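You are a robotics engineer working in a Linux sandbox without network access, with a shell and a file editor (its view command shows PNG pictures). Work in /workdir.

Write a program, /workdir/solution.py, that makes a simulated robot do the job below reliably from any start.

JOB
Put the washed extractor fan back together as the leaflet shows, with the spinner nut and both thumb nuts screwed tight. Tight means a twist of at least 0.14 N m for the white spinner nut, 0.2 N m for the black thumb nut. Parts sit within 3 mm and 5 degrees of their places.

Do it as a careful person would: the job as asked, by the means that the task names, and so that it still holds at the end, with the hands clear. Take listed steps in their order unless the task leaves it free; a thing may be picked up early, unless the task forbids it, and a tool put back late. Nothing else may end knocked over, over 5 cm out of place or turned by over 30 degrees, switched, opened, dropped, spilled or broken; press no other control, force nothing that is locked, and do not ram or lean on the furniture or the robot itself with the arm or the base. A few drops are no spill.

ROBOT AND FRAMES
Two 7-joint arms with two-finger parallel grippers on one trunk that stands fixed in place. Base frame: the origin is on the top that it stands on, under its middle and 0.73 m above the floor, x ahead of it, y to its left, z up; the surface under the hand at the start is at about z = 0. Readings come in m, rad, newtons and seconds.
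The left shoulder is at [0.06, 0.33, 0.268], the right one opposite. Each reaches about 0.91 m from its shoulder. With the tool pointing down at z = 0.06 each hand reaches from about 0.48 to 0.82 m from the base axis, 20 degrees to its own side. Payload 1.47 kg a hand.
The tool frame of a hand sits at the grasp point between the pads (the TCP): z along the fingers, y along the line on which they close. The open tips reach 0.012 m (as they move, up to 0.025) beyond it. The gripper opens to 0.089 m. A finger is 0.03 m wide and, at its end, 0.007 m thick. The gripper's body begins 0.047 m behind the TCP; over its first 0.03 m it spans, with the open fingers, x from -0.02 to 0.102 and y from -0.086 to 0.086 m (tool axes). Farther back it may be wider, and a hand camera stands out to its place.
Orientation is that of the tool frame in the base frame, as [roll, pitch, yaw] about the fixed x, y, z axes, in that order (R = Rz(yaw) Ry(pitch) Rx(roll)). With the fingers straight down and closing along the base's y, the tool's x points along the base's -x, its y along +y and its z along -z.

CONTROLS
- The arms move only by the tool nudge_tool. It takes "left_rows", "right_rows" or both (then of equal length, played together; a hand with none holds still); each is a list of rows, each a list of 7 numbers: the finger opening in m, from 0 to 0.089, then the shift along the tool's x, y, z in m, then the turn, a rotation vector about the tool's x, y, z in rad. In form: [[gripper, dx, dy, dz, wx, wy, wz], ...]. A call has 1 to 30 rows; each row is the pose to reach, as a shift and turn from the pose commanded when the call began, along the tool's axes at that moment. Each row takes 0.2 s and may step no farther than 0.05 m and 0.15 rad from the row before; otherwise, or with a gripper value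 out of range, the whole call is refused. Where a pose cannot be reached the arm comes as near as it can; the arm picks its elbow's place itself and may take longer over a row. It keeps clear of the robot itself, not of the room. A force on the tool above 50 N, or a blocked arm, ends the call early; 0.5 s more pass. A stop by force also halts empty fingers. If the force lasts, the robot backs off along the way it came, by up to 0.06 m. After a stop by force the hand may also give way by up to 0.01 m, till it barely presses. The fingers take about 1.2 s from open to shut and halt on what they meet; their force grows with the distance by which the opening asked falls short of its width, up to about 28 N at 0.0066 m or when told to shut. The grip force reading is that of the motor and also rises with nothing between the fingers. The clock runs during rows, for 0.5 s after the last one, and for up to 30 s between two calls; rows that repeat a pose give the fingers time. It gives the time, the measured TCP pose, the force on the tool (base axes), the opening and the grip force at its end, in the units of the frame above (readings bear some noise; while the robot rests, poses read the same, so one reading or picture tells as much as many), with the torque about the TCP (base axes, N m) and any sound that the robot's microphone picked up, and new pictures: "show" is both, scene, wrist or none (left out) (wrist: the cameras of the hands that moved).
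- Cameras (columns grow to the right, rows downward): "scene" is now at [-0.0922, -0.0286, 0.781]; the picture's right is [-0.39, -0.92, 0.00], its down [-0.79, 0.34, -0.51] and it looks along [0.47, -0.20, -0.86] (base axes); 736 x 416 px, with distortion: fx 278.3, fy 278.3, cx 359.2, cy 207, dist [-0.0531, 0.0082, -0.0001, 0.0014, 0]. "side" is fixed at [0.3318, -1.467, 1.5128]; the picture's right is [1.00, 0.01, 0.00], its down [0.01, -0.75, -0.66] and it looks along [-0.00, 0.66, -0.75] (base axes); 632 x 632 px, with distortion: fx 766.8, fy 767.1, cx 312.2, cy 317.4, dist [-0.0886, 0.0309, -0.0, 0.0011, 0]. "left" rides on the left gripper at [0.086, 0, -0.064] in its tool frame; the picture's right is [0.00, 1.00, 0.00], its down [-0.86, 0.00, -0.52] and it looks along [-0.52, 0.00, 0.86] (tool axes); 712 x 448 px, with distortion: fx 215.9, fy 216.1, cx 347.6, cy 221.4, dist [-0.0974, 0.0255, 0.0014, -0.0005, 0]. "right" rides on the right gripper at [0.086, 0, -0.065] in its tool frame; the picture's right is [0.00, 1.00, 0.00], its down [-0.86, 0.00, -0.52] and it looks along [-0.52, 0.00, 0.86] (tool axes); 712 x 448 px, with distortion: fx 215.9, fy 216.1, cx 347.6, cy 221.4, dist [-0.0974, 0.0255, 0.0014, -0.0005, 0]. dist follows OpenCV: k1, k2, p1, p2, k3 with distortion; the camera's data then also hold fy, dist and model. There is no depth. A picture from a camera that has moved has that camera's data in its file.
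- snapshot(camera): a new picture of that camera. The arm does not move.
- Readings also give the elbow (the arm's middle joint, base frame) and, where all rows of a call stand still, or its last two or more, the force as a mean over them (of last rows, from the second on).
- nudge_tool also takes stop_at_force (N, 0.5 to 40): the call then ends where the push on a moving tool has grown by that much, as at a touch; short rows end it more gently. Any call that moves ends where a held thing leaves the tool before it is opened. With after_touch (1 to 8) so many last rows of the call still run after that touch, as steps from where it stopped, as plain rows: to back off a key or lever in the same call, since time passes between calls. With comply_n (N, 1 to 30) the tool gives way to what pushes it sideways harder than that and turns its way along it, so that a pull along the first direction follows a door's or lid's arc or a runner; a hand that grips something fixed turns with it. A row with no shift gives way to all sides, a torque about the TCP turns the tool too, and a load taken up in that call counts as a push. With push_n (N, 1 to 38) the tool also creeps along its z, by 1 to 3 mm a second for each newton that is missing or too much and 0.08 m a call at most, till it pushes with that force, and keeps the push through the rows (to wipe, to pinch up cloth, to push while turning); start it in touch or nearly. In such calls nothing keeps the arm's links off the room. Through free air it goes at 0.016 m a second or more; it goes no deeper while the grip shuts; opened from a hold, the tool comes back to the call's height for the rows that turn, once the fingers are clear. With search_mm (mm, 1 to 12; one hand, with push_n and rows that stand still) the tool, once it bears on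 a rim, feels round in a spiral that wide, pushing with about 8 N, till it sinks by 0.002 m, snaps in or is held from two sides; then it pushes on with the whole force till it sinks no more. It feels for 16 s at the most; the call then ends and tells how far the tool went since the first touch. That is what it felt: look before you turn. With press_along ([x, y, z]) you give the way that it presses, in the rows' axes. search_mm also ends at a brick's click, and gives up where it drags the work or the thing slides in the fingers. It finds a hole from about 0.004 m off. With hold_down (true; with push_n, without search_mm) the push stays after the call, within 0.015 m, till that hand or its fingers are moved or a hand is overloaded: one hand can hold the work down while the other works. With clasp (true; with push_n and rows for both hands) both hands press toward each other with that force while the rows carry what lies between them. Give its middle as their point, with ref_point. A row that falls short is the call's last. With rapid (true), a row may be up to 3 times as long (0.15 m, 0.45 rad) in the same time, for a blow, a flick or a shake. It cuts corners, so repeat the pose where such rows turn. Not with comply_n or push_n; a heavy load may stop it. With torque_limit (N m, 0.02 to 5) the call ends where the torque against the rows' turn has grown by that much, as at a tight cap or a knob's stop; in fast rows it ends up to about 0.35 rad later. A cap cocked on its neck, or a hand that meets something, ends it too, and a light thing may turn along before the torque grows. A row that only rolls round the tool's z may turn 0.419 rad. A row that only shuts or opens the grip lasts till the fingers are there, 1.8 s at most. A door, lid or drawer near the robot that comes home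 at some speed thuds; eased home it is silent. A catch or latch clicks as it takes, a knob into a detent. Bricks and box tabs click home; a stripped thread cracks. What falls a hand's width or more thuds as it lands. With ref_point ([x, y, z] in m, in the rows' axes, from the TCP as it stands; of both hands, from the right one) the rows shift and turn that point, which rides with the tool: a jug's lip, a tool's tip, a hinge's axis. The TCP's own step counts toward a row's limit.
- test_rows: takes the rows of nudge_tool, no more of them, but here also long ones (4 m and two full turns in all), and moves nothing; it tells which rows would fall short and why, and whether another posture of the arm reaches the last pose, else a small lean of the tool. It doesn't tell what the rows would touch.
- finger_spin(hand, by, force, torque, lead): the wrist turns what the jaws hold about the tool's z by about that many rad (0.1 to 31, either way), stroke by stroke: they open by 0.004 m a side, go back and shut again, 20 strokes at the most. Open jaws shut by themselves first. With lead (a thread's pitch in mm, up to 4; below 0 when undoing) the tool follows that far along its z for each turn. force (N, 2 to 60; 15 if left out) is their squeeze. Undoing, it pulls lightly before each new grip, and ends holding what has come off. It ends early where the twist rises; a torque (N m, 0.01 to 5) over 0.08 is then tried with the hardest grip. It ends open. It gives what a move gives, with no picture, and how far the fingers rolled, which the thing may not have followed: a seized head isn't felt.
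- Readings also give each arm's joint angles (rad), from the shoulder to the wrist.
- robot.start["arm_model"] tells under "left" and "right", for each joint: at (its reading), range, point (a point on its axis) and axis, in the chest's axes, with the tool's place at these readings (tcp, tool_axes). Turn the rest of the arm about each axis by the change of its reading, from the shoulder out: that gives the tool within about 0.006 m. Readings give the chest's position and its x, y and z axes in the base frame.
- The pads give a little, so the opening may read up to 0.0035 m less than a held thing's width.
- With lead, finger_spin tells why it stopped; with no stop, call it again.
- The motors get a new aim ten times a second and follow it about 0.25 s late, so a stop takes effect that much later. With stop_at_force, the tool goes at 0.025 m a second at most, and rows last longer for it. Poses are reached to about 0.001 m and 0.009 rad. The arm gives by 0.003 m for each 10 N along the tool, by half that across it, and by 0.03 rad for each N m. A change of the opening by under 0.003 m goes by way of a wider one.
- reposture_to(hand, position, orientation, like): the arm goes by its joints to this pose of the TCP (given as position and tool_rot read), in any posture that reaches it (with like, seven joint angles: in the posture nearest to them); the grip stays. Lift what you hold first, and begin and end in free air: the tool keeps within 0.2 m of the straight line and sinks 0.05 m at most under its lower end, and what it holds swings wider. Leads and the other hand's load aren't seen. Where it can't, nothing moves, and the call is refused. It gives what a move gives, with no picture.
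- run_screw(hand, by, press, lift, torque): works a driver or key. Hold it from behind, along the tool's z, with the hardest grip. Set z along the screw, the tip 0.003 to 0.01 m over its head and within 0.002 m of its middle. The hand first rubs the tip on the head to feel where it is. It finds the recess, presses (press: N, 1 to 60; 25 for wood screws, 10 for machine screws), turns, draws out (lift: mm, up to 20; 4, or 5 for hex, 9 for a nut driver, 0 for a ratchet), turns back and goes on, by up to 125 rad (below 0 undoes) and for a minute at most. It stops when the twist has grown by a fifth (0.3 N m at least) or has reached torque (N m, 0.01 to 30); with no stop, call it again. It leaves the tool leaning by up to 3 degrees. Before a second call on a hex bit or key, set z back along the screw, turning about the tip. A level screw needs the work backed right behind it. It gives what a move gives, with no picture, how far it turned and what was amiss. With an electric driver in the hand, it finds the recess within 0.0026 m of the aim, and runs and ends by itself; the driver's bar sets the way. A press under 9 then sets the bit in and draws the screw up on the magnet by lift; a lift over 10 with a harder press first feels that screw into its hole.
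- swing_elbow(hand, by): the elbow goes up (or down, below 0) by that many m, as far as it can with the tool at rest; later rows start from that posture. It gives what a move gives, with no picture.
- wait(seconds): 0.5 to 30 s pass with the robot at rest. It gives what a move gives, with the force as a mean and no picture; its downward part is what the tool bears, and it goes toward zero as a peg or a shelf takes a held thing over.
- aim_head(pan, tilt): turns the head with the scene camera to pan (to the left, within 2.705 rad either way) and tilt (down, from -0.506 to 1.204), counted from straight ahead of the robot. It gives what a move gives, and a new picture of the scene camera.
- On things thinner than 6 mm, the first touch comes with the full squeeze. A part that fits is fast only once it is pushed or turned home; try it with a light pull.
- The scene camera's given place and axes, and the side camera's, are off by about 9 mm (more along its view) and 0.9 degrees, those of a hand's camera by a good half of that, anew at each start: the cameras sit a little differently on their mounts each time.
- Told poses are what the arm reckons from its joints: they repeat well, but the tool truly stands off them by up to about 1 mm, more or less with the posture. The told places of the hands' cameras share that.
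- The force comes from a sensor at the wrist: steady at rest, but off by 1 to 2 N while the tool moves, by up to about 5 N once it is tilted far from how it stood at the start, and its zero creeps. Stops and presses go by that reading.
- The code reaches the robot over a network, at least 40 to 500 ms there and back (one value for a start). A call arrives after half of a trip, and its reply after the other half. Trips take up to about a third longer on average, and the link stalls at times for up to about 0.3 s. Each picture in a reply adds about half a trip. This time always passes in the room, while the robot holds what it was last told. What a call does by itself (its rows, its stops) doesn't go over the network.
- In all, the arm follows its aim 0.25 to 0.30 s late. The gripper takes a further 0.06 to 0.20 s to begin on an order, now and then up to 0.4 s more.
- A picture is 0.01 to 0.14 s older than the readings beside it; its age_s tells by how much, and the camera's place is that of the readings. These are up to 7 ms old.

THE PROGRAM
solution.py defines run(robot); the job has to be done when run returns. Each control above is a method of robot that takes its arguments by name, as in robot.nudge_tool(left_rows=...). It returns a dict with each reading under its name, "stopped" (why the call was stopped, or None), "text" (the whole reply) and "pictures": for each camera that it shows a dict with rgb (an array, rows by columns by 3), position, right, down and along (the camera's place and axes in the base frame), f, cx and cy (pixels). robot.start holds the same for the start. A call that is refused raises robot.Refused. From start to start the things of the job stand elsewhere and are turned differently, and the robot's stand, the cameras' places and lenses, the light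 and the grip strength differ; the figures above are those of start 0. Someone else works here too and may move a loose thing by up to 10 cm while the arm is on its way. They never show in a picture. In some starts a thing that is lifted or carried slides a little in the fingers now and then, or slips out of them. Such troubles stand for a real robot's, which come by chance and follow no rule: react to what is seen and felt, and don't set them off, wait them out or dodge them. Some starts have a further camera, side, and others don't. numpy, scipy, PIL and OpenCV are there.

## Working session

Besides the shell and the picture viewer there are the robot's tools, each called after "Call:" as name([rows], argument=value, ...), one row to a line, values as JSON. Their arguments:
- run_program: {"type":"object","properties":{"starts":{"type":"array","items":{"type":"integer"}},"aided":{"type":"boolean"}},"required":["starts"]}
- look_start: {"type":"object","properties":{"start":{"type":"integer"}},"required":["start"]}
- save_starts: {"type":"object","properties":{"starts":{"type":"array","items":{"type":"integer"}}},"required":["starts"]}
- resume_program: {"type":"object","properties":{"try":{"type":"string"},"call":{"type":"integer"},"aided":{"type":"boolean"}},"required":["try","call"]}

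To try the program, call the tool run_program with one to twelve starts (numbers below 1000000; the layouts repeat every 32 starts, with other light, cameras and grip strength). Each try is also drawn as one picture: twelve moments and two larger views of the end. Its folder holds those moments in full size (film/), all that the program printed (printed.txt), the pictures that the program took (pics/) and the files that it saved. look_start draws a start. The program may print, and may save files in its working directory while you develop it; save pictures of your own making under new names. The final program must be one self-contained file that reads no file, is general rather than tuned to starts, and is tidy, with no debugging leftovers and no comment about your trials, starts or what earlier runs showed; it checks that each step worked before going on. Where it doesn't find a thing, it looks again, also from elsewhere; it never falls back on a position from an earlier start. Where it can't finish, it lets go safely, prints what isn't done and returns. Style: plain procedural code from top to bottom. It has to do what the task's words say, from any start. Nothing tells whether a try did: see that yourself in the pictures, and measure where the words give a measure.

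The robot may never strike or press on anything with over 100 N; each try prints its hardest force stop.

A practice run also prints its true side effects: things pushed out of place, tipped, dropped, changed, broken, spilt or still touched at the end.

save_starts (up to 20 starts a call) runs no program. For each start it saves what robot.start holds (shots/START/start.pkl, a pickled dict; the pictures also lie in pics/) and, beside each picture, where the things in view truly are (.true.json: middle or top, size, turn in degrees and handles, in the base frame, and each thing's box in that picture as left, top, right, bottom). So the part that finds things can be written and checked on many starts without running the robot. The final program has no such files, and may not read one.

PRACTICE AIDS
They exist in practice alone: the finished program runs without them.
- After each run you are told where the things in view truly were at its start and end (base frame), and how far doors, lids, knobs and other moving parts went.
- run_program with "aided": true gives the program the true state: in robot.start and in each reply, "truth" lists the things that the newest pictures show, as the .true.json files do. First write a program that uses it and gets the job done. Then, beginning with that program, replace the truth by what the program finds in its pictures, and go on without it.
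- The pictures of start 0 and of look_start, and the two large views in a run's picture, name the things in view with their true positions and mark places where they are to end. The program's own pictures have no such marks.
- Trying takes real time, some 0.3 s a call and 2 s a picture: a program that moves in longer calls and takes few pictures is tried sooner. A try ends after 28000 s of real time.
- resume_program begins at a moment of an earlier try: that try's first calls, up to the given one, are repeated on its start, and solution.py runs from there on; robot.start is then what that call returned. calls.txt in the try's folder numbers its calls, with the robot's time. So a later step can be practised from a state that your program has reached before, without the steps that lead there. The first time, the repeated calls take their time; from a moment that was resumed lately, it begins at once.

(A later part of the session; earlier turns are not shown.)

```bash
cd /workdir && wc -l src/* && cat src/10_shapes.py src/20_vision.py
```

```text
  221 src/10_shapes.py
  213 src/20_vision.py
  161 src/30_motion.py
  106 src/40_find.py
  173 src/50_grasp.py
  229 src/60_fit.py
   62 src/debug.py
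   42 src/dev1.py
   15 src/dev2.py
   29 src/devlib.py
   37 src/main_collect.py
   50 src/main_full.py
   23 src/main_picks.py
 1361 total
"""Puts the extractor fan back together in the order of its leaflet.

Poses are 4 x 4 matrices in the base frame; lengths are in metres. The origin
of a part lies under its middle. A hand's heading is the direction of its tool
x axis, the side on which its camera rides.
"""
from types import SimpleNamespace

import cv2
import numpy as np
from scipy.optimize import least_squares
from scipy.spatial.transform import Rotation

# ---------------------------------------------------------------- dimensions

HANDS = ("right", "left")
ARM_FOOT = {"left": np.array([0.06, 0.33]), "right": np.array([0.06, -0.33])}
SIDE = {"left": 1.0, "right": -1.0}
TIP = 0.0245             # from the TCP to the tips of nearly shut fingers
WIDE_OPEN = 0.089
TRAVEL_HEIGHT = 0.175
TRAY_FLOOR = 0.004

RIM_TOP = 0.084
RIM_OUTER = 0.108
RIM_INNER = 0.086
STUD_Y = 0.098
STUD_TOP = 0.114
SHAFT_TOP = 0.077
POCKET_X = -0.1328
POCKET_TOP = 0.0565
POCKET_FLOOR = 0.044
MOTOR_TOP = 0.028
PLATE_TOP = 0.005
RAIL_TOP = 0.014
SLOT_PITCH = 0.022
SLAT_TOP = 0.019
TAB_TOP = 0.009
BAR_TOP = 0.005


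class Trouble(Exception):
    """A step did not work out."""


# --------------------------------------------------------------------- poses

def shift(x=0.0, y=0.0, z=0.0):
    pose = np.eye(4)
    pose[:3, 3] = x, y, z
    return pose


def turn(x=0.0, y=0.0, z=0.0):
    pose = np.eye(4)
    pose[:3, :3] = Rotation.from_rotvec([x, y, z]).as_matrix()
    return pose


def upright(x, y, z, yaw=0.0):
    return shift(x, y, z) @ turn(z=yaw)


DOWN = turn(x=np.pi)


def pointing_down(x, y, z, heading):
    return upright(x, y, z, heading) @ DOWN


def yaw_of(pose):
    return np.arctan2(pose[1, 0], pose[0, 0])


def wrap(angle):
    return (angle + np.pi) % (2 * np.pi) - np.pi


def direction(angle):
    return np.array([np.cos(angle), np.sin(angle)])


def apply(pose, points):
    return np.asarray(points, float) @ pose[:3, :3].T + pose[:3, 3]


def as_step(pose):
    return np.r_[pose[:3, 3], Rotation.from_matrix(pose[:3, :3]).as_rotvec()]


def from_step(step):
    return shift(*step[:3]) @ turn(*step[3:])


def apart(a, b):
    return np.linalg.norm(a[:2, 3] - b[:2, 3])


# ------------------------------------------------------------------ outlines
# An outline has a row for each point on a level edge of a part: its place (3),
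# the direction out of the part (2), the tint that falls off that way (3; zero
# for any change), and the range of the camera's lean toward that direction
# from which the edge shows (2).

BRIGHT = (0.33, 0.33, 0.33)
BLACK = (-0.6, -0.6, 0.6)
BLUE = (-0.7, 0.2, 0.5)
ORANGE = (0.6, 0.2, -0.7)
CREAM = (1.0, 1.0, -2.0)
ANY = (0.0, 0.0, 0.0)
ALWAYS, FROM_BEHIND, FROM_OUTSIDE = (-9.0, 9.0), (-9.0, 0.06), (0.06, 9.0)


def edge(start, end, z, count, tint=BRIGHT, leans=ALWAYS):
    """A straight edge with the part on its left."""
    start, end = np.array(start, float), np.array(end, float)
    share = ((np.arange(count) + 0.5) / count)[:, None]
    along = (end - start) / np.linalg.norm(end - start)
    return np.c_[start + share * (end - start), np.tile([z, along[1], -along[0], *tint, *leans], (count, 1))]


def placed(outline, x=0.0, y=0.0, z=0.0, yaw=0.0):
    pose = upright(x, y, z, yaw)
    return np.c_[apply(pose, outline[:, :3]), outline[:, 3:5] @ pose[:2, :2].T, outline[:, 5:]]


def repeated(outline, times):
    """An outline with its copies, evenly turned about the part's middle."""
    return np.vstack([placed(outline, yaw=2 * np.pi * k / times) for k in range(times)])


def hollow(outline):
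    return outline * np.r_[1, 1, 1, -1, -1, np.ones(5)]


def oblong(half_x, half_y, z, count_x, count_y, tint=BRIGHT, leans=ALWAYS):
    a, b = half_x - 0.002, half_y - 0.002
    return repeated(np.vstack([edge((a, half_y), (-a, half_y), z, count_x, tint, leans),
                               edge((half_x, -b), (half_x, b), z, count_y, tint, leans)]), 2)


def circle(radius, z, count, tint=BRIGHT, leans=ALWAYS):
    return repeated(np.array([[radius, 0, z, 1, 0, *tint, *leans]]), count)


def black_ring(radius, hole, height):
    return np.vstack([circle(radius, height, 24, BLACK, FROM_BEHIND), circle(radius, 0.0, 24, BLACK, FROM_OUTSIDE),
                      hollow(circle(hole, height, 12))])


RIM = np.vstack([oblong(RIM_OUTER, RIM_OUTER, RIM_TOP, 24, 24), hollow(oblong(RIM_INNER, RIM_INNER, RIM_TOP, 24, 24))])
POCKET = placed(np.vstack([oblong(0.018, 0.0442, POCKET_TOP, 4, 12), hollow(oblong(0.0153, 0.0414, POCKET_TOP, 4, 12))]),
                x=POCKET_X)
COLLAR = black_ring(0.012, 0.0046, 0.012)
THUMB_NUT = black_ring(0.013, 0.0031, 0.015)
SPINNER = np.vstack([circle(0.016, 0.0135, 32, leans=(-0.5, 9.0)), circle(0.0147, 0.0163, 32, leans=(-9.0, -0.5)),
                     circle(0.016, 0.0, 32, ANY, (0.3, 9.0))])
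BLADE = 0.001 * np.array([(17, -12), (25, -23), (35, -32), (45, -33), (56, -30), (68, -16), (73, 2), (73, 17),
                          (63, 22), (53, 19), (32, 6), (21, 3)])
BLADES = repeated(np.vstack([edge(a, b, 0.018, 1, BLUE) for a, b in zip(BLADE, BLADE[1:])]), 5)
HUB = np.vstack([circle(0.020, 0.026, 24, ANY), hollow(circle(0.00475, 0.026, 24))])
TRAP = np.vstack([oblong(0.040, 0.014, 0.030, 16, 8, ORANGE, FROM_BEHIND), oblong(0.040, 0.014, 0, 16, 8, ORANGE, FROM_OUTSIDE),
                  hollow(oblong(0.0375, 0.0115, 0.030, 6, 4, ANY))])
PANEL = np.vstack([
    repeated(np.vstack([edge((0.110, -0.11), (0.110, 0.11), PLATE_TOP, 20),
                        edge((0.088, 0.114), (-0.088, 0.114), RAIL_TOP, 16),
                        placed(hollow(circle(0.0039, RAIL_TOP, 8)), y=STUD_Y)]), 2),
    hollow(circle(0.0785, PLATE_TOP, 40))])
BAR = np.vstack([oblong(0.090, 0.017, BAR_TOP, 24, 6)]
                + [placed(hollow(circle(0.0039, BAR_TOP, 8)), x) for x in (-0.08, 0, 0.08)])
SLAT = repeated(np.vstack([edge((0.072, 0.0019), (-0.072, 0.0019), SLAT_TOP, 24),
                           edge((0.088, -0.001), (0.088, 0.001), TAB_TOP, 3),
                           edge((0.074, -0.001), (0.074, 0.001), SLAT_TOP, 5, leans=(0.08, 9.0))]), 2)
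SLAT_SIDES = np.vstack([edge((0.060, 0.002), (0.025, 0.002), SLAT_TOP, 12, CREAM),
                        edge((0.025, -0.002), (0.060, -0.002), SLAT_TOP, 12, CREAM),
                        edge((-0.04, 0.002), (-0.06, 0.002), SLAT_TOP, 4), edge((-0.06, -0.002), (-0.04, -0.002), SLAT_TOP, 4)])
SLAT_FAR_END = edge((-0.074, 0.0007), (-0.074, -0.0007), SLAT_TOP, 4)

FLAT = (0.01, 0.01, 0, 0, 0, 0.1)       # leeway of a fit, along and about a part's axes
RAISED = (0.01, 0.01, 0.01, 0, 0, 0.1)
FREE = (0.01, 0.01, 0.01, 0.1, 0.1, 0.1)
ROUND = (0.01, 0.01, 0.01, 0, 0, 0)


# --------------------------------------------------------------------- parts

def make_part(name, outline, hold, width, opening, entry, **more):
    """What there is to know about a kind of part.

    The fingers close along its y axis, from opening to width, with their tips
    at hold, which may slide along x; turns is how many evenly spaced holds are
    alike. It is first sought by its rough outline at the given yaws, lying at
    the height floor. It meets the fan at the height entry over its seat; a nut
    takes its thread at the height thread.
    """
    usual = dict(hand="right", rough=outline, yaws=(0.0,), turns=24, slides=(0.0,), floor=0.002, leeway=ROUND,
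                 play=(0.003, 0.003, 0, 0, 0, 0), end=(0, 0, 0), aside=0.0, thread=0.0)
    return SimpleNamespace(name=name, outline=outline, hold=hold, width=width, opening=opening, entry=entry,
                           size=abs(outline[:, :3]).max(0), **{**usual, **more})


SLIDES = (0.0, -0.005, 0.005)
PARTS = {part.name: part for part in (
    make_part("collar", COLLAR, (0, 0, 0.003), 0.0236, 0.036, 0.049, slides=SLIDES),
    make_part("propeller", HUB, (0, 0, 0.014), 0.040, 0.050, 0.037, rough=BLADES, yaws=np.arange(0, 1.25, 0.06)),
    make_part("spinner nut", SPINNER, (0, 0, 0.004), 0.0318, 0.044, 0.011, slides=SLIDES,
              thread=0.0075, spin_at=0.004, torque=0.2),
    make_part("oil trap", TRAP, (0.018, 0.01275, 0.016), 0.0025, 0.010, 0.0125, turns=2, leeway=RAISED,
              rough=oblong(0.040, 0.014, 0.030, 14, 6, ORANGE), yaws=np.arange(0, np.pi, 0.08),
              play=(0.003, 0.003, 0.001, 0, 0.02, 0.005), end=(0.04, 0, 0)),
    make_part("panel", PANEL, (0, 0.097, 0.006), 0.034, 0.046, 0.030, hand="left", turns=2, leeway=FREE,
              rough=PANEL[::2], yaws=np.arange(0, np.pi, 0.03), floor=TRAY_FLOOR,
              play=(0.003, 0.003, 0.003, 0.01, 0.02, 0.005), end=(0, STUD_Y, 0), aside=0.06),
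    make_part("slat", SLAT, (0, 0, 0.003), 0.004, 0.010, 0.009, turns=2, leeway=RAISED,
              rough=SLAT[::2], yaws=np.arange(0, np.pi, np.pi / 120), floor=TRAY_FLOOR,
              end=(0.084, 0, 0)),
    make_part("clamp bar", BAR, (-0.047, 0, 0.0065), 0.014, 0.024, 0.016, hand="left", turns=2, leeway=FREE,
              rough=BAR[::2], yaws=np.arange(0, np.pi, 0.03), floor=0.012,
              play=(0.003, 0.003, 0.003, 0.01, 0.02, 0.005), end=(0.08, 0, 0), aside=0.045),
    make_part("thumb nut", THUMB_NUT, (0, 0, 0.007), 0.0256, 0.038, 0.011, slides=SLIDES,
              thread=0.0058, spin_at=0.008, torque=0.27))}


# ------------------------------------------------------------------- cameras

def make_view(picture, hand, tool, gap):
    told = np.eye(4)
    told[:3, :3] = np.array([picture["right"], picture["down"], picture["along"]]).T
    told[:3, :3] = Rotation.from_matrix(told[:3, :3]).as_matrix()
    told[:3, 3] = picture["position"]
    image = cv2.GaussianBlur(picture["rgb"].astype(np.float32), (0, 0), 0.6)
    lens = (picture["f"], picture.get("fy", picture["f"]), picture["cx"], picture["cy"],
            *picture.get("dist", np.zeros(5)))
    return {"image": image, "told": told, "lens": lens, "hand": hand, "tool": tool, "gap": gap}


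MOUNT = {hand: np.eye(4) for hand in HANDS}   # from a camera's told pose to its true one


def camera_of(view):
    return view["told"] @ MOUNT[view["hand"]]


def project(view, points):
    camera = camera_of(view)
    local = (points - camera[:3, 3]) @ camera[:3, :3]
    depth = np.maximum(local[..., 2], 1e-3)
    x, y = np.clip(local[..., 0] / depth, -9, 9), np.clip(local[..., 1] / depth, -9, 9)
    fx, fy, cx, cy, k1, k2, p1, p2, k3 = view["lens"]
    r = x * x + y * y
    gain = 1 + r * (k1 + r * (k2 + r * k3))
    return np.stack([fx * (x * gain + 2 * p1 * x * y + p2 * (r + 2 * x * x)) + cx,
                     fy * (y * gain + p1 * (r + 2 * y * y) + 2 * p2 * x * y) + cy], -1)


def in_sight(view, points, margin=0.003):
    """Which points lie in the picture and are not hidden by the hand."""
    pixels = project(view, points)
    rows, columns = view["image"].shape[:2]
    seen = ((pixels > 3) & (pixels < [columns - 4, rows - 4])).all(-1)
    back = np.linalg.inv(view["tool"])
    eye = apply(back, camera_of(view)[:3, 3])
    local = apply(back, points)
    tip = TIP if view["gap"] < 0.05 else 0.018
    for x in (0.016, 0.0, -0.016):
        share = (eye[0] - x) / np.maximum(eye[0] - local[..., 0], 1e-6)
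        y = abs(eye[1] + share * (local[..., 1] - eye[1])) - view["gap"] / 2
        z = eye[2] + share * (local[..., 2] - eye[2])
        thick = np.interp(z, [-0.03, -0.012, 0.008, 0.012], [0.06, 0.013, 0.013, 0.007])
        finger = (z < tip + margin) & (y > -margin) & (y < thick + margin)
        seen &= ~((share < 1) & (finger | (z < -0.03) & (y > 0) | (z < -0.06)))
    return seen


def hidden_by(part, pose, eye, points):
    """Which points a part hides from an eye."""
    back = np.linalg.inv(pose)
    eye, points = apply(back, eye), apply(back, points)
    hidden = np.zeros(len(points), bool)
    for z in np.linspace(0, part.size[2], 4):
        share = (eye[2] - z) / (eye[2] - points[:, 2:])
        hidden |= (abs(eye + share * (points - eye))[:, :2] < part.size[:2] + 0.002).all(1) & (share[:, 0] < 1.01)
    return hidden


def sample(image, pixels):
    pixels = pixels.astype(np.float32)
    return cv2.remap(image, pixels[..., 0], pixels[..., 1], cv2.INTER_CUBIC,
                     borderMode=cv2.BORDER_REPLICATE)


def plan_view(view, middle, half, z, step):
    """The picture laid onto a level plane: its colours, what is in sight, and the places."""
    counts = np.round(np.broadcast_to(half, 2) / step)
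    xs, ys = (middle[i] + step * np.arange(-counts[i], counts[i] + 1) for i in (0, 1))
    places = np.stack([*np.meshgrid(xs, ys, indexing="ij"), np.full((len(xs), len(ys)), z)], -1)
    return sample(view["image"], project(view, places)), in_sight(view, places), places


# ---------------------------------------------------------- fitting outlines

def find_edges(view, outline, pose, reach):
    """The strongest edge within reach (pixels) across each point of the outline."""
    eye = apply(np.linalg.inv(pose), camera_of(view)[:3, 3]) - outline[:, :3]
    lean = (eye[:, :2] * outline[:, 3:5]).sum(1) / np.maximum(eye[:, 2], 1e-3)
    points = apply(pose, outline[:, :3])
    seen = in_sight(view, points) & (lean > outline[:, 8]) & (lean <= outline[:, 9])
    pixels = project(view, points)
    across = outline[:, 3:5] @ pose[:3, :2].T
    along = project(view, points + 1e-4 * np.cross(across, pose[:3, 2])) - pixels
    normals = np.c_[-along[:, 1], along[:, 0]]
    normals /= np.linalg.norm(normals, axis=1, keepdims=True) + 1e-12
    normals *= np.sign((normals * (project(view, points + 1e-4 * across) - pixels)).sum(1))[:, None]
    offsets = np.arange(-reach - 1, reach + 1.01, 0.5)
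    profile = sample(view["image"], pixels[:, None] + offsets[:, None] * normals[:, None])
    drop = profile[:, :-2] - profile[:, 2:]
    strength = np.where(outline[:, 5:8].any(1)[:, None], (drop * outline[:, None, 5:8]).sum(2),
                        np.sqrt((drop ** 2).mean(2)))
    best = (strength * (1 - 0.3 * (offsets[1:-1] / reach) ** 2))[:, 1:-1].argmax(1) + 1
    before, peak, after = (strength[np.arange(len(best)), best + k] for k in (-1, 0, 1))
    between = 0.25 * (before - after) / np.minimum(before - 2 * peak + after, -1e-6)
    found = seen & (peak > 2.0 + 0.02 * profile.mean((1, 2))) & (abs(between) < 0.6)
    return {"pixels": (pixels + normals * (offsets[best + 1] + between)[:, None])[found],
            "normals": normals[found], "rows": outline[found], "seen": seen.sum()}


def edge_errors(view, pose, edges, glare):
    """How far the edges lie outside the outline; glare widens bright things a little."""
    expected = project(view, apply(pose, edges["rows"][:, :3]))
    return ((edges["pixels"] - expected) * edges["normals"]).sum(1) - glare * edges["rows"][:, 5:8].sum(1)


def refine(views, outline, pose, leeway=FLAT, reaches=(5, 3, 1.5, 1.5), pivot=np.eye(4), least=0):
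    """Fits an outline to the edges; leeway is the doubt along and about the pivot's axes.

    Gives the pose and the share of the outline in sight, counted as so many
    points at least, that agrees with it in the worst of the views.
    """
    leeway, unpivot = np.array(leeway, float), np.linalg.inv(pivot)
    amounts = np.zeros(7)

    def moved(values):
        return pose @ pivot @ from_step(values[:6] * leeway) @ unpivot

    def errors(values):
        return [edge_errors(view, moved(values), found, 0.4 * np.tanh(0.2 * values[6]))
                for view, found in zip(views, edges)]

    for reach in reaches:
        edges = [find_edges(view, outline, moved(amounts), reach) for view in views]
        amounts = least_squares(lambda values: np.concatenate(errors(values) + [0.2 * values]), amounts,
                                loss="cauchy", f_scale=reach / 4, max_nfev=12).x
    shares = [(abs(error) < 0.7).sum() / max(found["seen"], 0.25 * len(outline), least)
              for error, found in zip(errors(amounts), edges)]
    return moved(amounts), min(shares)


def match(view, outline, middle, half, z, yaws, step):
    """How well an outline at height z matches the picture at each place of a grid, and at what yaw."""
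    pad = int(np.linalg.norm(outline[:, :2], axis=1).max() / step) + 2
    eye = camera_of(view)[:3, 3]
    layers = []
    for level, *tint in np.unique(outline[outline[:, 5:8].any(1)][:, [2, 5, 6, 7]], axis=0):
        colours, seen, places = plan_view(view, middle, np.add(half, pad * step), z + level, step)
        colours = cv2.GaussianBlur(colours, (0, 0), 0.7)
        slope = np.stack(np.gradient(-colours @ np.float32(tint)), -1) * seen[..., None]
        slope /= np.linalg.norm(slope, axis=2, keepdims=True) + 1.0 + 0.025 * abs(colours.mean(2, keepdims=True))
        lean = np.float32((eye[:2] - places[..., :2]) / (eye[2] - z - level))
        slope *= (np.linalg.norm(lean, axis=2) < 1.5)[..., None]
        layers.append((outline[(outline[:, [2, 5, 6, 7]] == [level, *tint]).all(1)],
                       cv2.split(cv2.GaussianBlur(slope, (0, 0), 0.6)), cv2.split(lean)))
    places = places[pad:-pad, pad:-pad, :2]
    best, best_yaw = np.full(places.shape[:2], -1.0), np.zeros(places.shape[:2])
    for yaw in yaws:
        spin = turn(z=yaw)[:2, :2].T
        score, count = np.zeros(best.shape, np.float32), 0.01
        for rows, slope, lean in layers:
            for (i, j), (a, b), (low, high) in zip(np.round(rows[:, :2] @ spin / step).astype(int) + pad,
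                                                   np.float32(rows[:, 3:5] @ spin), rows[:, 8:]):
                window = np.s_[i:i + best.shape[0], j:j + best.shape[1]]
                shows = 1
                if (low, high) != ALWAYS:
                    toward = a * lean[0][window] + b * lean[1][window]
                    shows = (toward > low) & (toward <= high)
                score += shows * (a * slope[0][window] + b * slope[1][window])
                count = count + shows
        score /= count
        best_yaw[score > best] = yaw
        best = np.maximum(best, score)
    return best, best_yaw, places


def search(views, outline, middle, half, z, yaws, step=0.002, count=1):
    """The best places for an outline: each with its score, its pose and the views that show it best."""
    scores, turns, places = zip(*(match(view, outline, middle, half, z, yaws, step) for view in views))
    scores = np.array(scores)
    ranked = np.sort(scores, axis=0)[-2:]
    total = 0.65 * ranked[-1] + 0.35 * ranked[0]
    finds = []
    for _ in range(count):
        i, j = np.unravel_index(total.argmax(), total.shape)
        order = [k for k in np.argsort(-scores[:, i, j])[:2] if scores[k, i, j] >= min(0.7 * ranked[-1, i, j], ranked[-1, i, j])]
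        finds.append((total[i, j], upright(*places[0][i, j], z, turns[order[0]][i, j]), [views[k] for k in order]))
        total[np.linalg.norm(places[0] - places[0][i, j], axis=2) < 0.015] = -1
    return finds


def solve_mount(views, rim):
    """Finds how a camera sits on its mount from views of the frame's rim."""
    hand = views[0]["hand"]
    used, edges = [], []
    for view in views:
        guesses = [search([view], RIM[::2], rim[:2, 3], 0.04, z, yaw_of(rim) + np.arange(-0.06, 0.07, 0.03))[0]
                   for z in (-0.016, -0.008, 0.0, 0.008, 0.016)]
        pose, share = refine([view], RIM, max(guesses, key=lambda guess: guess[0])[1], FREE)
        if share > 0.5:
            used.append(view)
            edges.append(find_edges(view, RIM, pose, 1.5))
    if len(used) < len(views) - 1:
        return None

    def errors(values):
        MOUNT[hand] = from_step(values[:6] * 0.01)
        pose = rim @ upright(*values[6:8] * 0.01, 0, values[8] * 0.01)
        return np.concatenate([edge_errors(view, pose, found, 0.1 * values[9])
                               for view, found in zip(used, edges)] + [0.3 * values[:6]])

    values = np.zeros(10)
    for scale in (3.0, 0.3):
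        values = least_squares(errors, values, loss="soft_l1", f_scale=scale).x
    if np.median(abs(errors(values))) > 0.6:
        MOUNT[hand] = np.eye(4)
        return None
    return rim @ upright(*values[6:8] * 0.01, 0, values[8] * 0.01)
```

```bash
cd /workdir && cat src/30_motion.py src/40_find.py
```

```text
# -------------------------------------------------------------------- motion

ARM = {hand: {} for hand in HANDS}   # the commanded pose and opening of each hand
LAST = {}                            # the newest readings
OUT_OF_REACH = "out of reach"


def tool_of(hand):
    pose = shift(*LAST[hand + "_position"])
    pose[:3, :3] = Rotation.from_euler("xyz", LAST[hand + "_tool_rot"]).as_matrix()
    return pose


def gap_of(hand):
    return LAST[hand + "_finger_gap"]


def rows_for(hand, poses, gap):
    back = np.linalg.inv(ARM[hand]["aim"])
    return [[float(gap), *map(float, as_step(back @ pose))] for pose in poses]


def play(robot, hand, poses, gap=None, **options):
    """Takes the tool through closely spaced poses; tells why it stopped, or None."""
    arm = ARM[hand]
    if gap is not None:
        arm["gap"] = float(np.clip(gap, 0, WIDE_OPEN))
    for first in range(0, len(poses), 20):
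        part = poses[first:first + 20]
        LAST.update(robot.nudge_tool(**{hand + "_rows": rows_for(hand, part, arm["gap"])}, **options))
        arm["aim"] = part[-1]
        miss = as_step(np.linalg.inv(arm["aim"]) @ tool_of(hand))
        short = np.linalg.norm(miss[:3]) > 0.004 or np.linalg.norm(miss[3:]) > 0.04
        if LAST["stopped"] or "push_n" in options:
            arm["aim"] = tool_of(hand)
            return LAST["stopped"]
        if short:
            arm["aim"] = tool_of(hand)
            return OUT_OF_REACH
        if not options:
            arm["aim"] = arm["aim"] @ from_step(0.25 * miss)
    return None


def line(start, end, step=0.03, spin=0.12):
    whole = as_step(np.linalg.inv(start) @ end)
    count = int(max(np.linalg.norm(whole[:3]) / step, np.linalg.norm(whole[3:]) / spin)) + 1
    return [start @ from_step(whole * (k + 1) / count) for k in range(count)]


def bearing(hand, place):
    offset = place[:2] - ARM_FOOT[hand]
    return np.arctan2(offset[1], offset[0]), np.linalg.norm(offset)


def twist_of(hand, pose):
    """The heading counted from the arm's own direction; the wrist stops near +-pi."""
    return wrap(yaw_of(pose) - bearing(hand, pose[:3, 3])[0])


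def swing(hand, start, end):
    """Poses from start to end that keep off the arm's foot and the wrist's stop."""
    wrist = SIDE[hand] * LAST[hand + "_joint angles"][6]
    twists = [wrist + wrap(twist_of(hand, start) - wrist), twist_of(hand, end)]
    angles, radii = np.array([bearing(hand, pose[:3, 3]) for pose in (start, end)]).T
    leans = np.array([as_step(np.linalg.inv(pointing_down(*pose[:3, 3], yaw_of(pose))) @ pose)
                      for pose in (start, end)])
    dense = []
    for share in np.linspace(0, 1, 201):
        mix = np.array([1 - share, share])
        chord = mix @ [start[:3, 3], end[:3, 3]]
        radius = max(bearing(hand, chord)[1], min(0.28, mix @ radii))
        place = ARM_FOOT[hand] + radius * direction(mix @ angles)
        dense.append(pointing_down(*place, chord[2], mix @ (angles + twists)) @ from_step(mix @ leans))
    steps = [as_step(np.linalg.inv(a) @ b) for a, b in zip(dense, dense[1:])]
    cost = np.cumsum([0] + [max(np.linalg.norm(s[:3]) / 0.04, np.linalg.norm(s[3:]) / 0.13) for s in steps])
    marks = np.linspace(0, cost[-1], int(cost[-1]) + 2)[1:-1]
    return [dense[np.searchsorted(cost, mark)] for mark in marks] + [end]


def lifted(pose, height):
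    """The pose drawn back along the fingers to the given height."""
    return pose @ shift(z=max(height - pose[2, 3], 0.0) / min(pose[2, 2], -0.5))


def route(hand, start, end, height=TRAVEL_HEIGHT):
    """Up to the given height, across, and down again."""
    over_start, over_end = lifted(start, height), lifted(end, height)
    poses = swing(hand, over_start, over_end)
    if start[2, 3] < height - 0.003:
        poses = line(start, over_start) + poses
    if end[2, 3] < height - 0.003:
        poses = poses + line(over_end, end)
    return poses


def reposture(robot, hand, pose):
    """Goes to a pose in free air in the plain posture, with the elbow up."""
    sign = -SIDE[hand]
    like = [sign * bearing(hand, pose[:3, 3])[0], -0.2, 0.0, 2.2, 0.0, 1.0, -sign * twist_of(hand, pose)]
    try:
        LAST.update(robot.reposture_to(
            hand=hand, position=[float(v) for v in pose[:3, 3]], like=[float(v) for v in like],
            orientation=[float(v) for v in Rotation.from_matrix(pose[:3, :3]).as_euler("xyz")]))
    except robot.Refused:
        return
    ARM[hand]["aim"] = tool_of(hand)


def go(robot, hand, pose, gap=None, height=TRAVEL_HEIGHT):
    stop = play(robot, hand, route(hand, ARM[hand]["aim"], pose, height), gap)
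    if stop == OUT_OF_REACH:
        dbg("  go: out of reach", status(hand), LAST[hand + "_joint angles"], went()[:200])
        rise(robot, hand, 0.25)
        reposture(robot, hand, lifted(pose, 0.25))
        stop = play(robot, hand, route(hand, ARM[hand]["aim"], pose, height), gap)
    if stop:
        raise Trouble(f"the {hand} hand was stopped on its way ({stop})")


def within_reach(robot, hand, pose):
    """Whether the hand can go to a pose by its usual route."""
    poses = route(hand, ARM[hand]["aim"], pose)
    poses = poses[::-1][::len(poses) // 25 + 1][::-1]
    try:
        reply = robot.test_rows(**{hand + "_rows": rows_for(hand, poses, ARM[hand]["gap"])})
    except robot.Refused:
        return False
    return f"{hand} hand would fall short" not in reply


def grip(robot, hand, gap):
    play(robot, hand, [ARM[hand]["aim"]], gap)


def feel_to(robot, hand, pose, force=4.0):
    """Moves straight and slowly; tells whether a touch stopped the hand."""
    return play(robot, hand, line(ARM[hand]["aim"], pose, 0.005), stop_at_force=force) is not None


def rise(robot, hand, height=TRAVEL_HEIGHT):
    return play(robot, hand, line(ARM[hand]["aim"], lifted(ARM[hand]["aim"], height), 0.02))


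def look(robot, hand):
    picture = robot.snapshot(camera=hand)["pictures"][hand]
    return make_view(picture, hand, tool_of(hand), gap_of(hand))


def camera_over(hand, place, height, heading):
    """The tool pose, at that height, that has the camera straight above a place."""
    return pointing_down(*(place[:2] - 0.086 * direction(heading)), height, heading)


def park(robot, hand):
    angle = 1.35 * SIDE[hand]
    rest = pointing_down(*(ARM_FOOT[hand] + 0.36 * direction(angle)), 0.28, angle)
    if apart(ARM[hand]["aim"], rest) > 0.02:
        go(robot, hand, rest, height=0.2)


# ------------------------------------------------------------ finding things

FAN = SimpleNamespace(pose=None, outline=RIM, top=RIM_TOP)   # the frame with what is mounted on it
SURVEYS = {}      # the newest round of views of each hand
TAKEN = []        # places from which a part was taken since then


def survey(robot, hand, radius=0.33, offset=0.0):
    """Takes a round of pictures of the table."""
    SURVEYS[hand] = []
    TAKEN.clear()
    for angle in np.arange(-2.0, 1.6, 0.5) if hand == "right" else np.arange(1.0, -1.3, -0.55):
        place = ARM_FOOT[hand] + radius * direction(angle + offset)
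        go(robot, hand, pointing_down(*place, 0.27, angle + offset + SIDE[hand] * np.pi / 2), WIDE_OPEN)
        SURVEYS[hand].append(look(robot, hand))


def spot_frame(views, known):
    """The frame's pose, turned as it is known to be or with its pocket where the pictures show it."""
    _, pose, views = search(views, RIM[::3], (0.35, 0.0), (0.25, 0.5), 0.0, np.arange(-0.8, 0.8, 0.06), 0.004)[0]
    pose, _ = refine(views[:1], RIM, pose, RAISED, (8, 5, 3, 1.5))
    quarters = [pose @ turn(z=k * np.pi / 2) for k in range(4)]
    if known is None:
        pose = max(quarters, key=lambda one: max(refine([view], POCKET, one, FLAT, (4, 2))[1] for view in views))
    else:
        pose = max(quarters, key=lambda one: one[:2, 0] @ known[:2, 0])
    return upright(*pose[:2, 3], 0, yaw_of(pose))


def calibrate(robot, hand):
    """Looks over the table, finds the frame and, by it, the true place of the hand's camera."""
    for radius, offset in ((0.33, 0.0), (0.30, -0.2), (0.36, -0.1)):
        survey(robot, hand, radius, offset)
        rim = spot_frame(SURVEYS[hand], FAN.pose)
        views = []
        for x, y, height, heading in ((0, -0.07, 0.19, -1.57), (0.06, -0.05, 0.15, -0.3), (0.08, 0, 0.22, 0),
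                                      (0.06, 0.05, 0.15, 0.3), (0, 0.07, 0.19, 1.57)):
            go(robot, hand, camera_over(hand, rim[:2, 3] + [x, y], height, heading), WIDE_OPEN, 0.15)
            views.append(look(robot, hand))
        rim = solve_mount(views, rim)
        if rim is not None:
            FAN.pose = rim
            dbg("frame", hand, mm(rim), mm6(MOUNT[hand]))
            return
    raise Trouble(f"the {hand} hand's camera does not find the frame")


def lies_loose(pose):
    """Whether a place is clear of the frame and of the arms' feet."""
    on_frame = abs(apply(np.linalg.inv(FAN.pose), pose[:3, 3])[:2]).max() < RIM_OUTER + 0.005
    return not on_frame and min(bearing(hand, pose[:3, 3])[1] for hand in HANDS) > 0.075


def likely_places(part):
    """Where the survey shows something like the part, best first."""
    middle = (0.28, 0.36 * SIDE[part.hand])
    finds = []
    for score, pose, views in search(SURVEYS[part.hand], part.rough, middle, (0.38, 0.5), part.floor,
                                     part.yaws, 0.003, 12):
        if lies_loose(pose) and all(apart(pose, place) > 0.012 for place in TAKEN):
            pose, share = refine(views, part.outline, pose, RAISED, (3, 1.5, 1.5))
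            finds.append((score + 0.5 * share, pose))
    finds.sort(key=lambda find: -find[0])
    dbg("likely", part.name, [(round(s, 2), mm(p)[:2].tolist()) for s, p in finds[:4]])
    return [pose for merit, pose in finds[:4] if merit > 0.6]


def overlook(robot, hand, place):
    """A view of a place and its surroundings from above."""
    angle, radius = bearing(hand, place)
    heading = angle + SIDE[hand] * np.pi / 2
    camera = ARM_FOOT[hand] + max(radius, 0.24) * direction(angle) + 0.045 * direction(heading)
    go(robot, hand, camera_over(hand, camera, TRAVEL_HEIGHT, heading), WIDE_OPEN)
    return look(robot, hand)


def spot(view, part, hint):
    """The pose of such a part near the hint, or None."""
    finds = []
    for score, pose, _ in search([view], part.rough, hint[:2, 3], 0.12, part.floor, part.yaws, count=8):
        if score < 0.3 or not lies_loose(pose):
            continue
        black = part.name in ("collar", "thumb nut")
        pose, share = refine([view], part.outline, pose, FLAT if black else RAISED)
        rival = 0.0
        if black:
            rival = refine([view], THUMB_NUT if part.name == "collar" else COLLAR, pose)[1]
        dbg("  spot", part.name, round(score, 2), mm(pose), round(share, 2), round(rival, 2))
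        if share > max(0.55, rival) and abs(pose[2, 3] - part.floor) < 0.025:
            finds.append((score + share - apart(pose, hint), pose))
    return max(finds, key=lambda find: find[0])[1] if finds else None


def locate(robot, part, hint):
    """Finds a loose part: near the hint, where the survey showed it, or by a new survey."""
    for fresh in (None, (0.30, -0.25), (0.38, -0.1)):
        if fresh:
            survey(robot, part.hand, *fresh)
        for place in ([hint] if hint is not None and not fresh else []) + likely_places(part):
            view = overlook(robot, part.hand, place[:3, 3])
            pose = spot(view, part, place)
            if pose is not None:
                return pose, view
    raise Trouble(f"the {part.name} is not to be found")
```

```bash
cd /workdir && cat src/50_grasp.py
```

```text
# ------------------------------------------------------------------ grasping

BUMPS = []        # places where a finger came down on something


def grid(xs, ys, zs):
    return np.stack(np.meshgrid(xs, ys, zs), -1).reshape(-1, 3)


def finger_points(gap):
    reach = gap / 2 + np.array([-0.002, 0.003, 0.008])
    return grid(np.linspace(-0.016, 0.016, 7), np.r_[reach, -reach], [TIP, TIP - 0.015])


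def body_points(gap):
    """Points on the hand's hull behind the finger tips."""
    return np.vstack([
        grid([-0.015, 0.015], [gap / 2 + extra, -gap / 2 - extra], [z])
        for extra, z in ((0.013, 0.015), (0.013, -0.008), (0.03, -0.02), (0.045, -0.04), (0.045, -0.06))]
        + [grid([-0.025, 0.025], [-0.05, 0, 0.05], [-0.047]), grid([-0.045, 0.045], [-0.045, 0, 0.045], [-0.08]),
           grid([0.07, 0.085, 0.102], np.linspace(-0.045, 0.045, 5), [-0.054])])


def clearance(points):
    """How far points stay from the frame and what is mounted on it."""
    boxes = [((0, 0), (RIM_OUTER, RIM_OUTER), RIM_TOP), ((POCKET_X, 0), (0.018, 0.045), 0.075),
             ((0, STUD_Y), (0.012, 0.012), STUD_TOP), ((0, -STUD_Y), (0.012, 0.012), STUD_TOP)]
    if FAN.top > RIM_TOP:
        boxes.append(((0, 0), (0.114, 0.116), FAN.top))
    local = apply(np.linalg.inv(FAN.pose), points)
    return np.min([np.linalg.norm(np.maximum(np.c_[abs(local[:, :2] - middle) - half, local[:, 2] - top], 0), axis=1)
                   for middle, half, top in boxes])


def clutter_map(view, middle, z, own=0.0):
    """A function that tells how busy the picture is at given places; bare table or tray gives zero."""
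    step, half = 0.002, 0.2
    colours, seen, places = plan_view(view, middle, half, z, step)
    shades = cv2.GaussianBlur(np.log(np.maximum(colours, 0) + 25), (0, 0), 0.7)
    busy = np.clip((np.hypot(*np.gradient(shades, axis=(0, 1))).max(2) - 0.035) / 0.1, 0, 1)
    busy[~seen] = 0.3
    busy[np.linalg.norm(places[..., :2] - middle, axis=2) < own] = 0
    busy = cv2.GaussianBlur(cv2.dilate(busy, np.ones((3, 3))), (0, 0), 1.0)

    def at(points):
        cells = np.clip(np.round((points[:, :2] - middle + half) / step).astype(int), 0, len(busy) - 1)
        return busy[cells[:, 0], cells[:, 1]]
    return at


def hold_of(part, slide=0.0, lean=0.0):
    """The tool's pose in the part's axes; leaning, its camera side comes down and grips with that corner."""
    drop = 0.015 * np.sin(lean)
    tips = shift(part.hold[0] + slide - drop, part.hold[1], max(part.hold[2], 0.002 + drop))
    return tips @ turn(y=lean) @ DOWN @ shift(z=-TIP)


def hand_cost(hand, tool, gap, clutter):
    """How cramped a tool pose is; infinite where the hand or the arm has no room."""
    wrist = tool @ shift(z=-0.186)
    if abs(twist_of(hand, tool)) > 2.8 or bearing(hand, wrist[:3, 3])[1] < 0.185:
        return np.inf
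    fingers, body = apply(tool, finger_points(gap)), apply(tool, body_points(gap))
    hull = np.vstack([fingers, body])
    room = min(clearance(hull - back * tool[:3, 2]) for back in (0, 0.04, 0.08))
    if room < 0.002 or body[-15:, 2].min() < 0.018:
        return np.inf
    low = body[-15:][body[-15:, 2] < 0.042]
    bumped = sum(np.linalg.norm(fingers[:, :2] - place, axis=1).min() < 0.004 for place in BUMPS)
    return (clutter(fingers).mean() + 0.3 * clutter(fingers).max() + clutter(low).sum() / 15 + 0.3 * bumped + 10 * max(0.015 - room, 0)
            + 0.02 * abs(twist_of(hand, tool) - SIDE[hand]))


def first_in_reach(robot, hand, options):
    """Of (cost, pose, hold) options, the cheapest that the arm reaches."""
    options = sorted((option for option in options if option[0] < np.inf), key=lambda option: option[0])
    for cost, pose, hold in options[:60]:
        if within_reach(robot, hand, pose @ hold):
            dbg("  choice", round(cost, 2), mm(pose), mm6(np.linalg.inv(DOWN) @ hold), "of", len(options))
            return pose, hold
    raise Trouble("no hold is within reach")


def plan_grasp(robot, part, pose, view):
    """The part's pose, turned to suit the hand, and the hold on it."""
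    clutter = clutter_map(view, pose[:2, 3], pose[2, 3] + 0.008, part.width / 2 + 0.005 if part.turns > 2 else 0.1)
    options = []
    for k in range(part.turns):
        turned = pose @ turn(z=2 * np.pi * k / part.turns)
        for lean in np.arange(0, 0.62, 0.075) if part.turns > 2 else (0.0,):
            for slide in part.slides if lean < 0.2 else [slide for slide in part.slides if slide <= 0]:
                hold = hold_of(part, slide, lean)
                cost = hand_cost(part.hand, turned @ hold, part.opening, clutter)
                options.append((cost + 8 * abs(slide) + 0.2 * (lean > 0) + 0.3 * lean, turned, hold))
    return first_in_reach(robot, part.hand, options)


def holding(part):
    return ARM[part.hand]["gap"] == 0 and -min(0.007, 0.6 * part.width) < gap_of(part.hand) - part.width < 0.003


def expect_held(part):
    if not holding(part):
        raise Trouble(f"the {part.name} slipped out of the fingers")


def pick(robot, part, pose, view):
    """Takes hold of a part seen in a view and lifts it."""
    hand = part.hand
    pose, hold = plan_grasp(robot, part, pose, view)
    go(robot, hand, pose @ hold @ shift(z=-0.038), part.opening)
    near = look(robot, hand)
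    pose, share = refine([view, near], part.outline, pose, part.leeway, (8, 5, 3, 1.5, 1.5))
    dbg("  hover", mm(pose), round(share, 2), "truth", tr(part.name, pose))
    if share < 0.4 or not -0.004 < pose[2, 3] < 0.04:
        raise Trouble(f"the {part.name} is no longer where it was")
    floor = part.floor if part.floor >= TRAY_FLOOR else TRAY_FLOOR * (pose[2, 3] > part.floor)
    if abs(floor - pose[2, 3]) < (0.003 if part.leeway == FREE else 0.005) and pose[2, 2] > np.cos(0.025):
        pose = refine([view, near], part.outline, upright(*pose[:2, 3], floor, yaw_of(pose)),
                      np.multiply(part.leeway, (1, 1, 0, 0, 0, 1)), (2, 1.5))[0]
    tool = pose @ hold
    play(robot, hand, line(ARM[hand]["aim"], tool @ shift(z=-0.032)))
    if feel_to(robot, hand, tool) and tool_of(hand)[2, 3] - tool[2, 3] > 0.004:
        BUMPS.extend(apply(tool, [[0, side * (part.opening / 2 + 0.004), TIP] for side in (1, -1)])[:, :2])
        raise Trouble(f"a finger came down on something beside the {part.name}")
    grip(robot, hand, 0.0)
    dbg("  shut", status(hand))
    if not holding(part):
        grip(robot, hand, part.opening)
        raise Trouble(f"the fingers did not close on the {part.name}")
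    TAKEN.append(pose)
    slip = as_step(np.linalg.inv(tool_of(hand)) @ tool)
    ARM[hand]["held"] = from_step(slip * [1, 0, 1, 0, 1, 0]) @ np.linalg.inv(hold)
    rise(robot, hand, tool[2, 3] + 0.04)
    expect_held(part)


def bare_spot(robot, part, held):
    """A pose for a round part on a bare spot where the hand has room."""
    hand = part.hand
    angle, _ = bearing(hand, tool_of(hand)[:3, 3])
    options = []
    for view in SURVEYS[hand]:
        middle = camera_of(view)[:2, 3]
        clutter = clutter_map(view, middle, 0.004)
        for place in middle + grid(np.arange(-0.14, 0.15, 0.02), np.arange(-0.14, 0.15, 0.02), [0])[:, :2]:
            azimuth, radius = bearing(hand, place)
            if not 0.21 < radius < 0.4 or place[0] < 0.05:
                continue
            pose = upright(*place, part.floor, azimuth)
            around = apply(pose, grid(np.linspace(-0.036, 0.036, 7), np.linspace(-0.036, 0.036, 7), [0.02]))
            if clearance(around) < 0.04:
                continue
            for turned in (pose, pose @ turn(z=1.2), pose @ turn(z=-1.2)):
                options.append((3 * clutter(around).mean() + 0.05 * abs(azimuth - angle)
                                + hand_cost(hand, turned @ np.linalg.inv(held), part.opening, clutter),
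                                turned, np.linalg.inv(held)))
    return first_in_reach(robot, hand, options)[0]


def set_down(robot, part):
    """Puts a held part back; one that needed a leaning hold goes to where it does not. Gives its pose."""
    hand, held = part.hand, ARM[part.hand]["held"]
    pose = bare_spot(robot, part, held) if part.turns > 2 and held[2, 2] > -0.998 else TAKEN[-1]
    tool = pose @ np.linalg.inv(held)
    go(robot, hand, shift(z=0.03) @ tool)
    feel_to(robot, hand, shift(z=-0.004) @ tool, 3.0)
    dbg("  set down", mm(tool_of(hand) @ held), status(hand))
    grip(robot, hand, part.opening)
    rise(robot, hand)
    return pose
```

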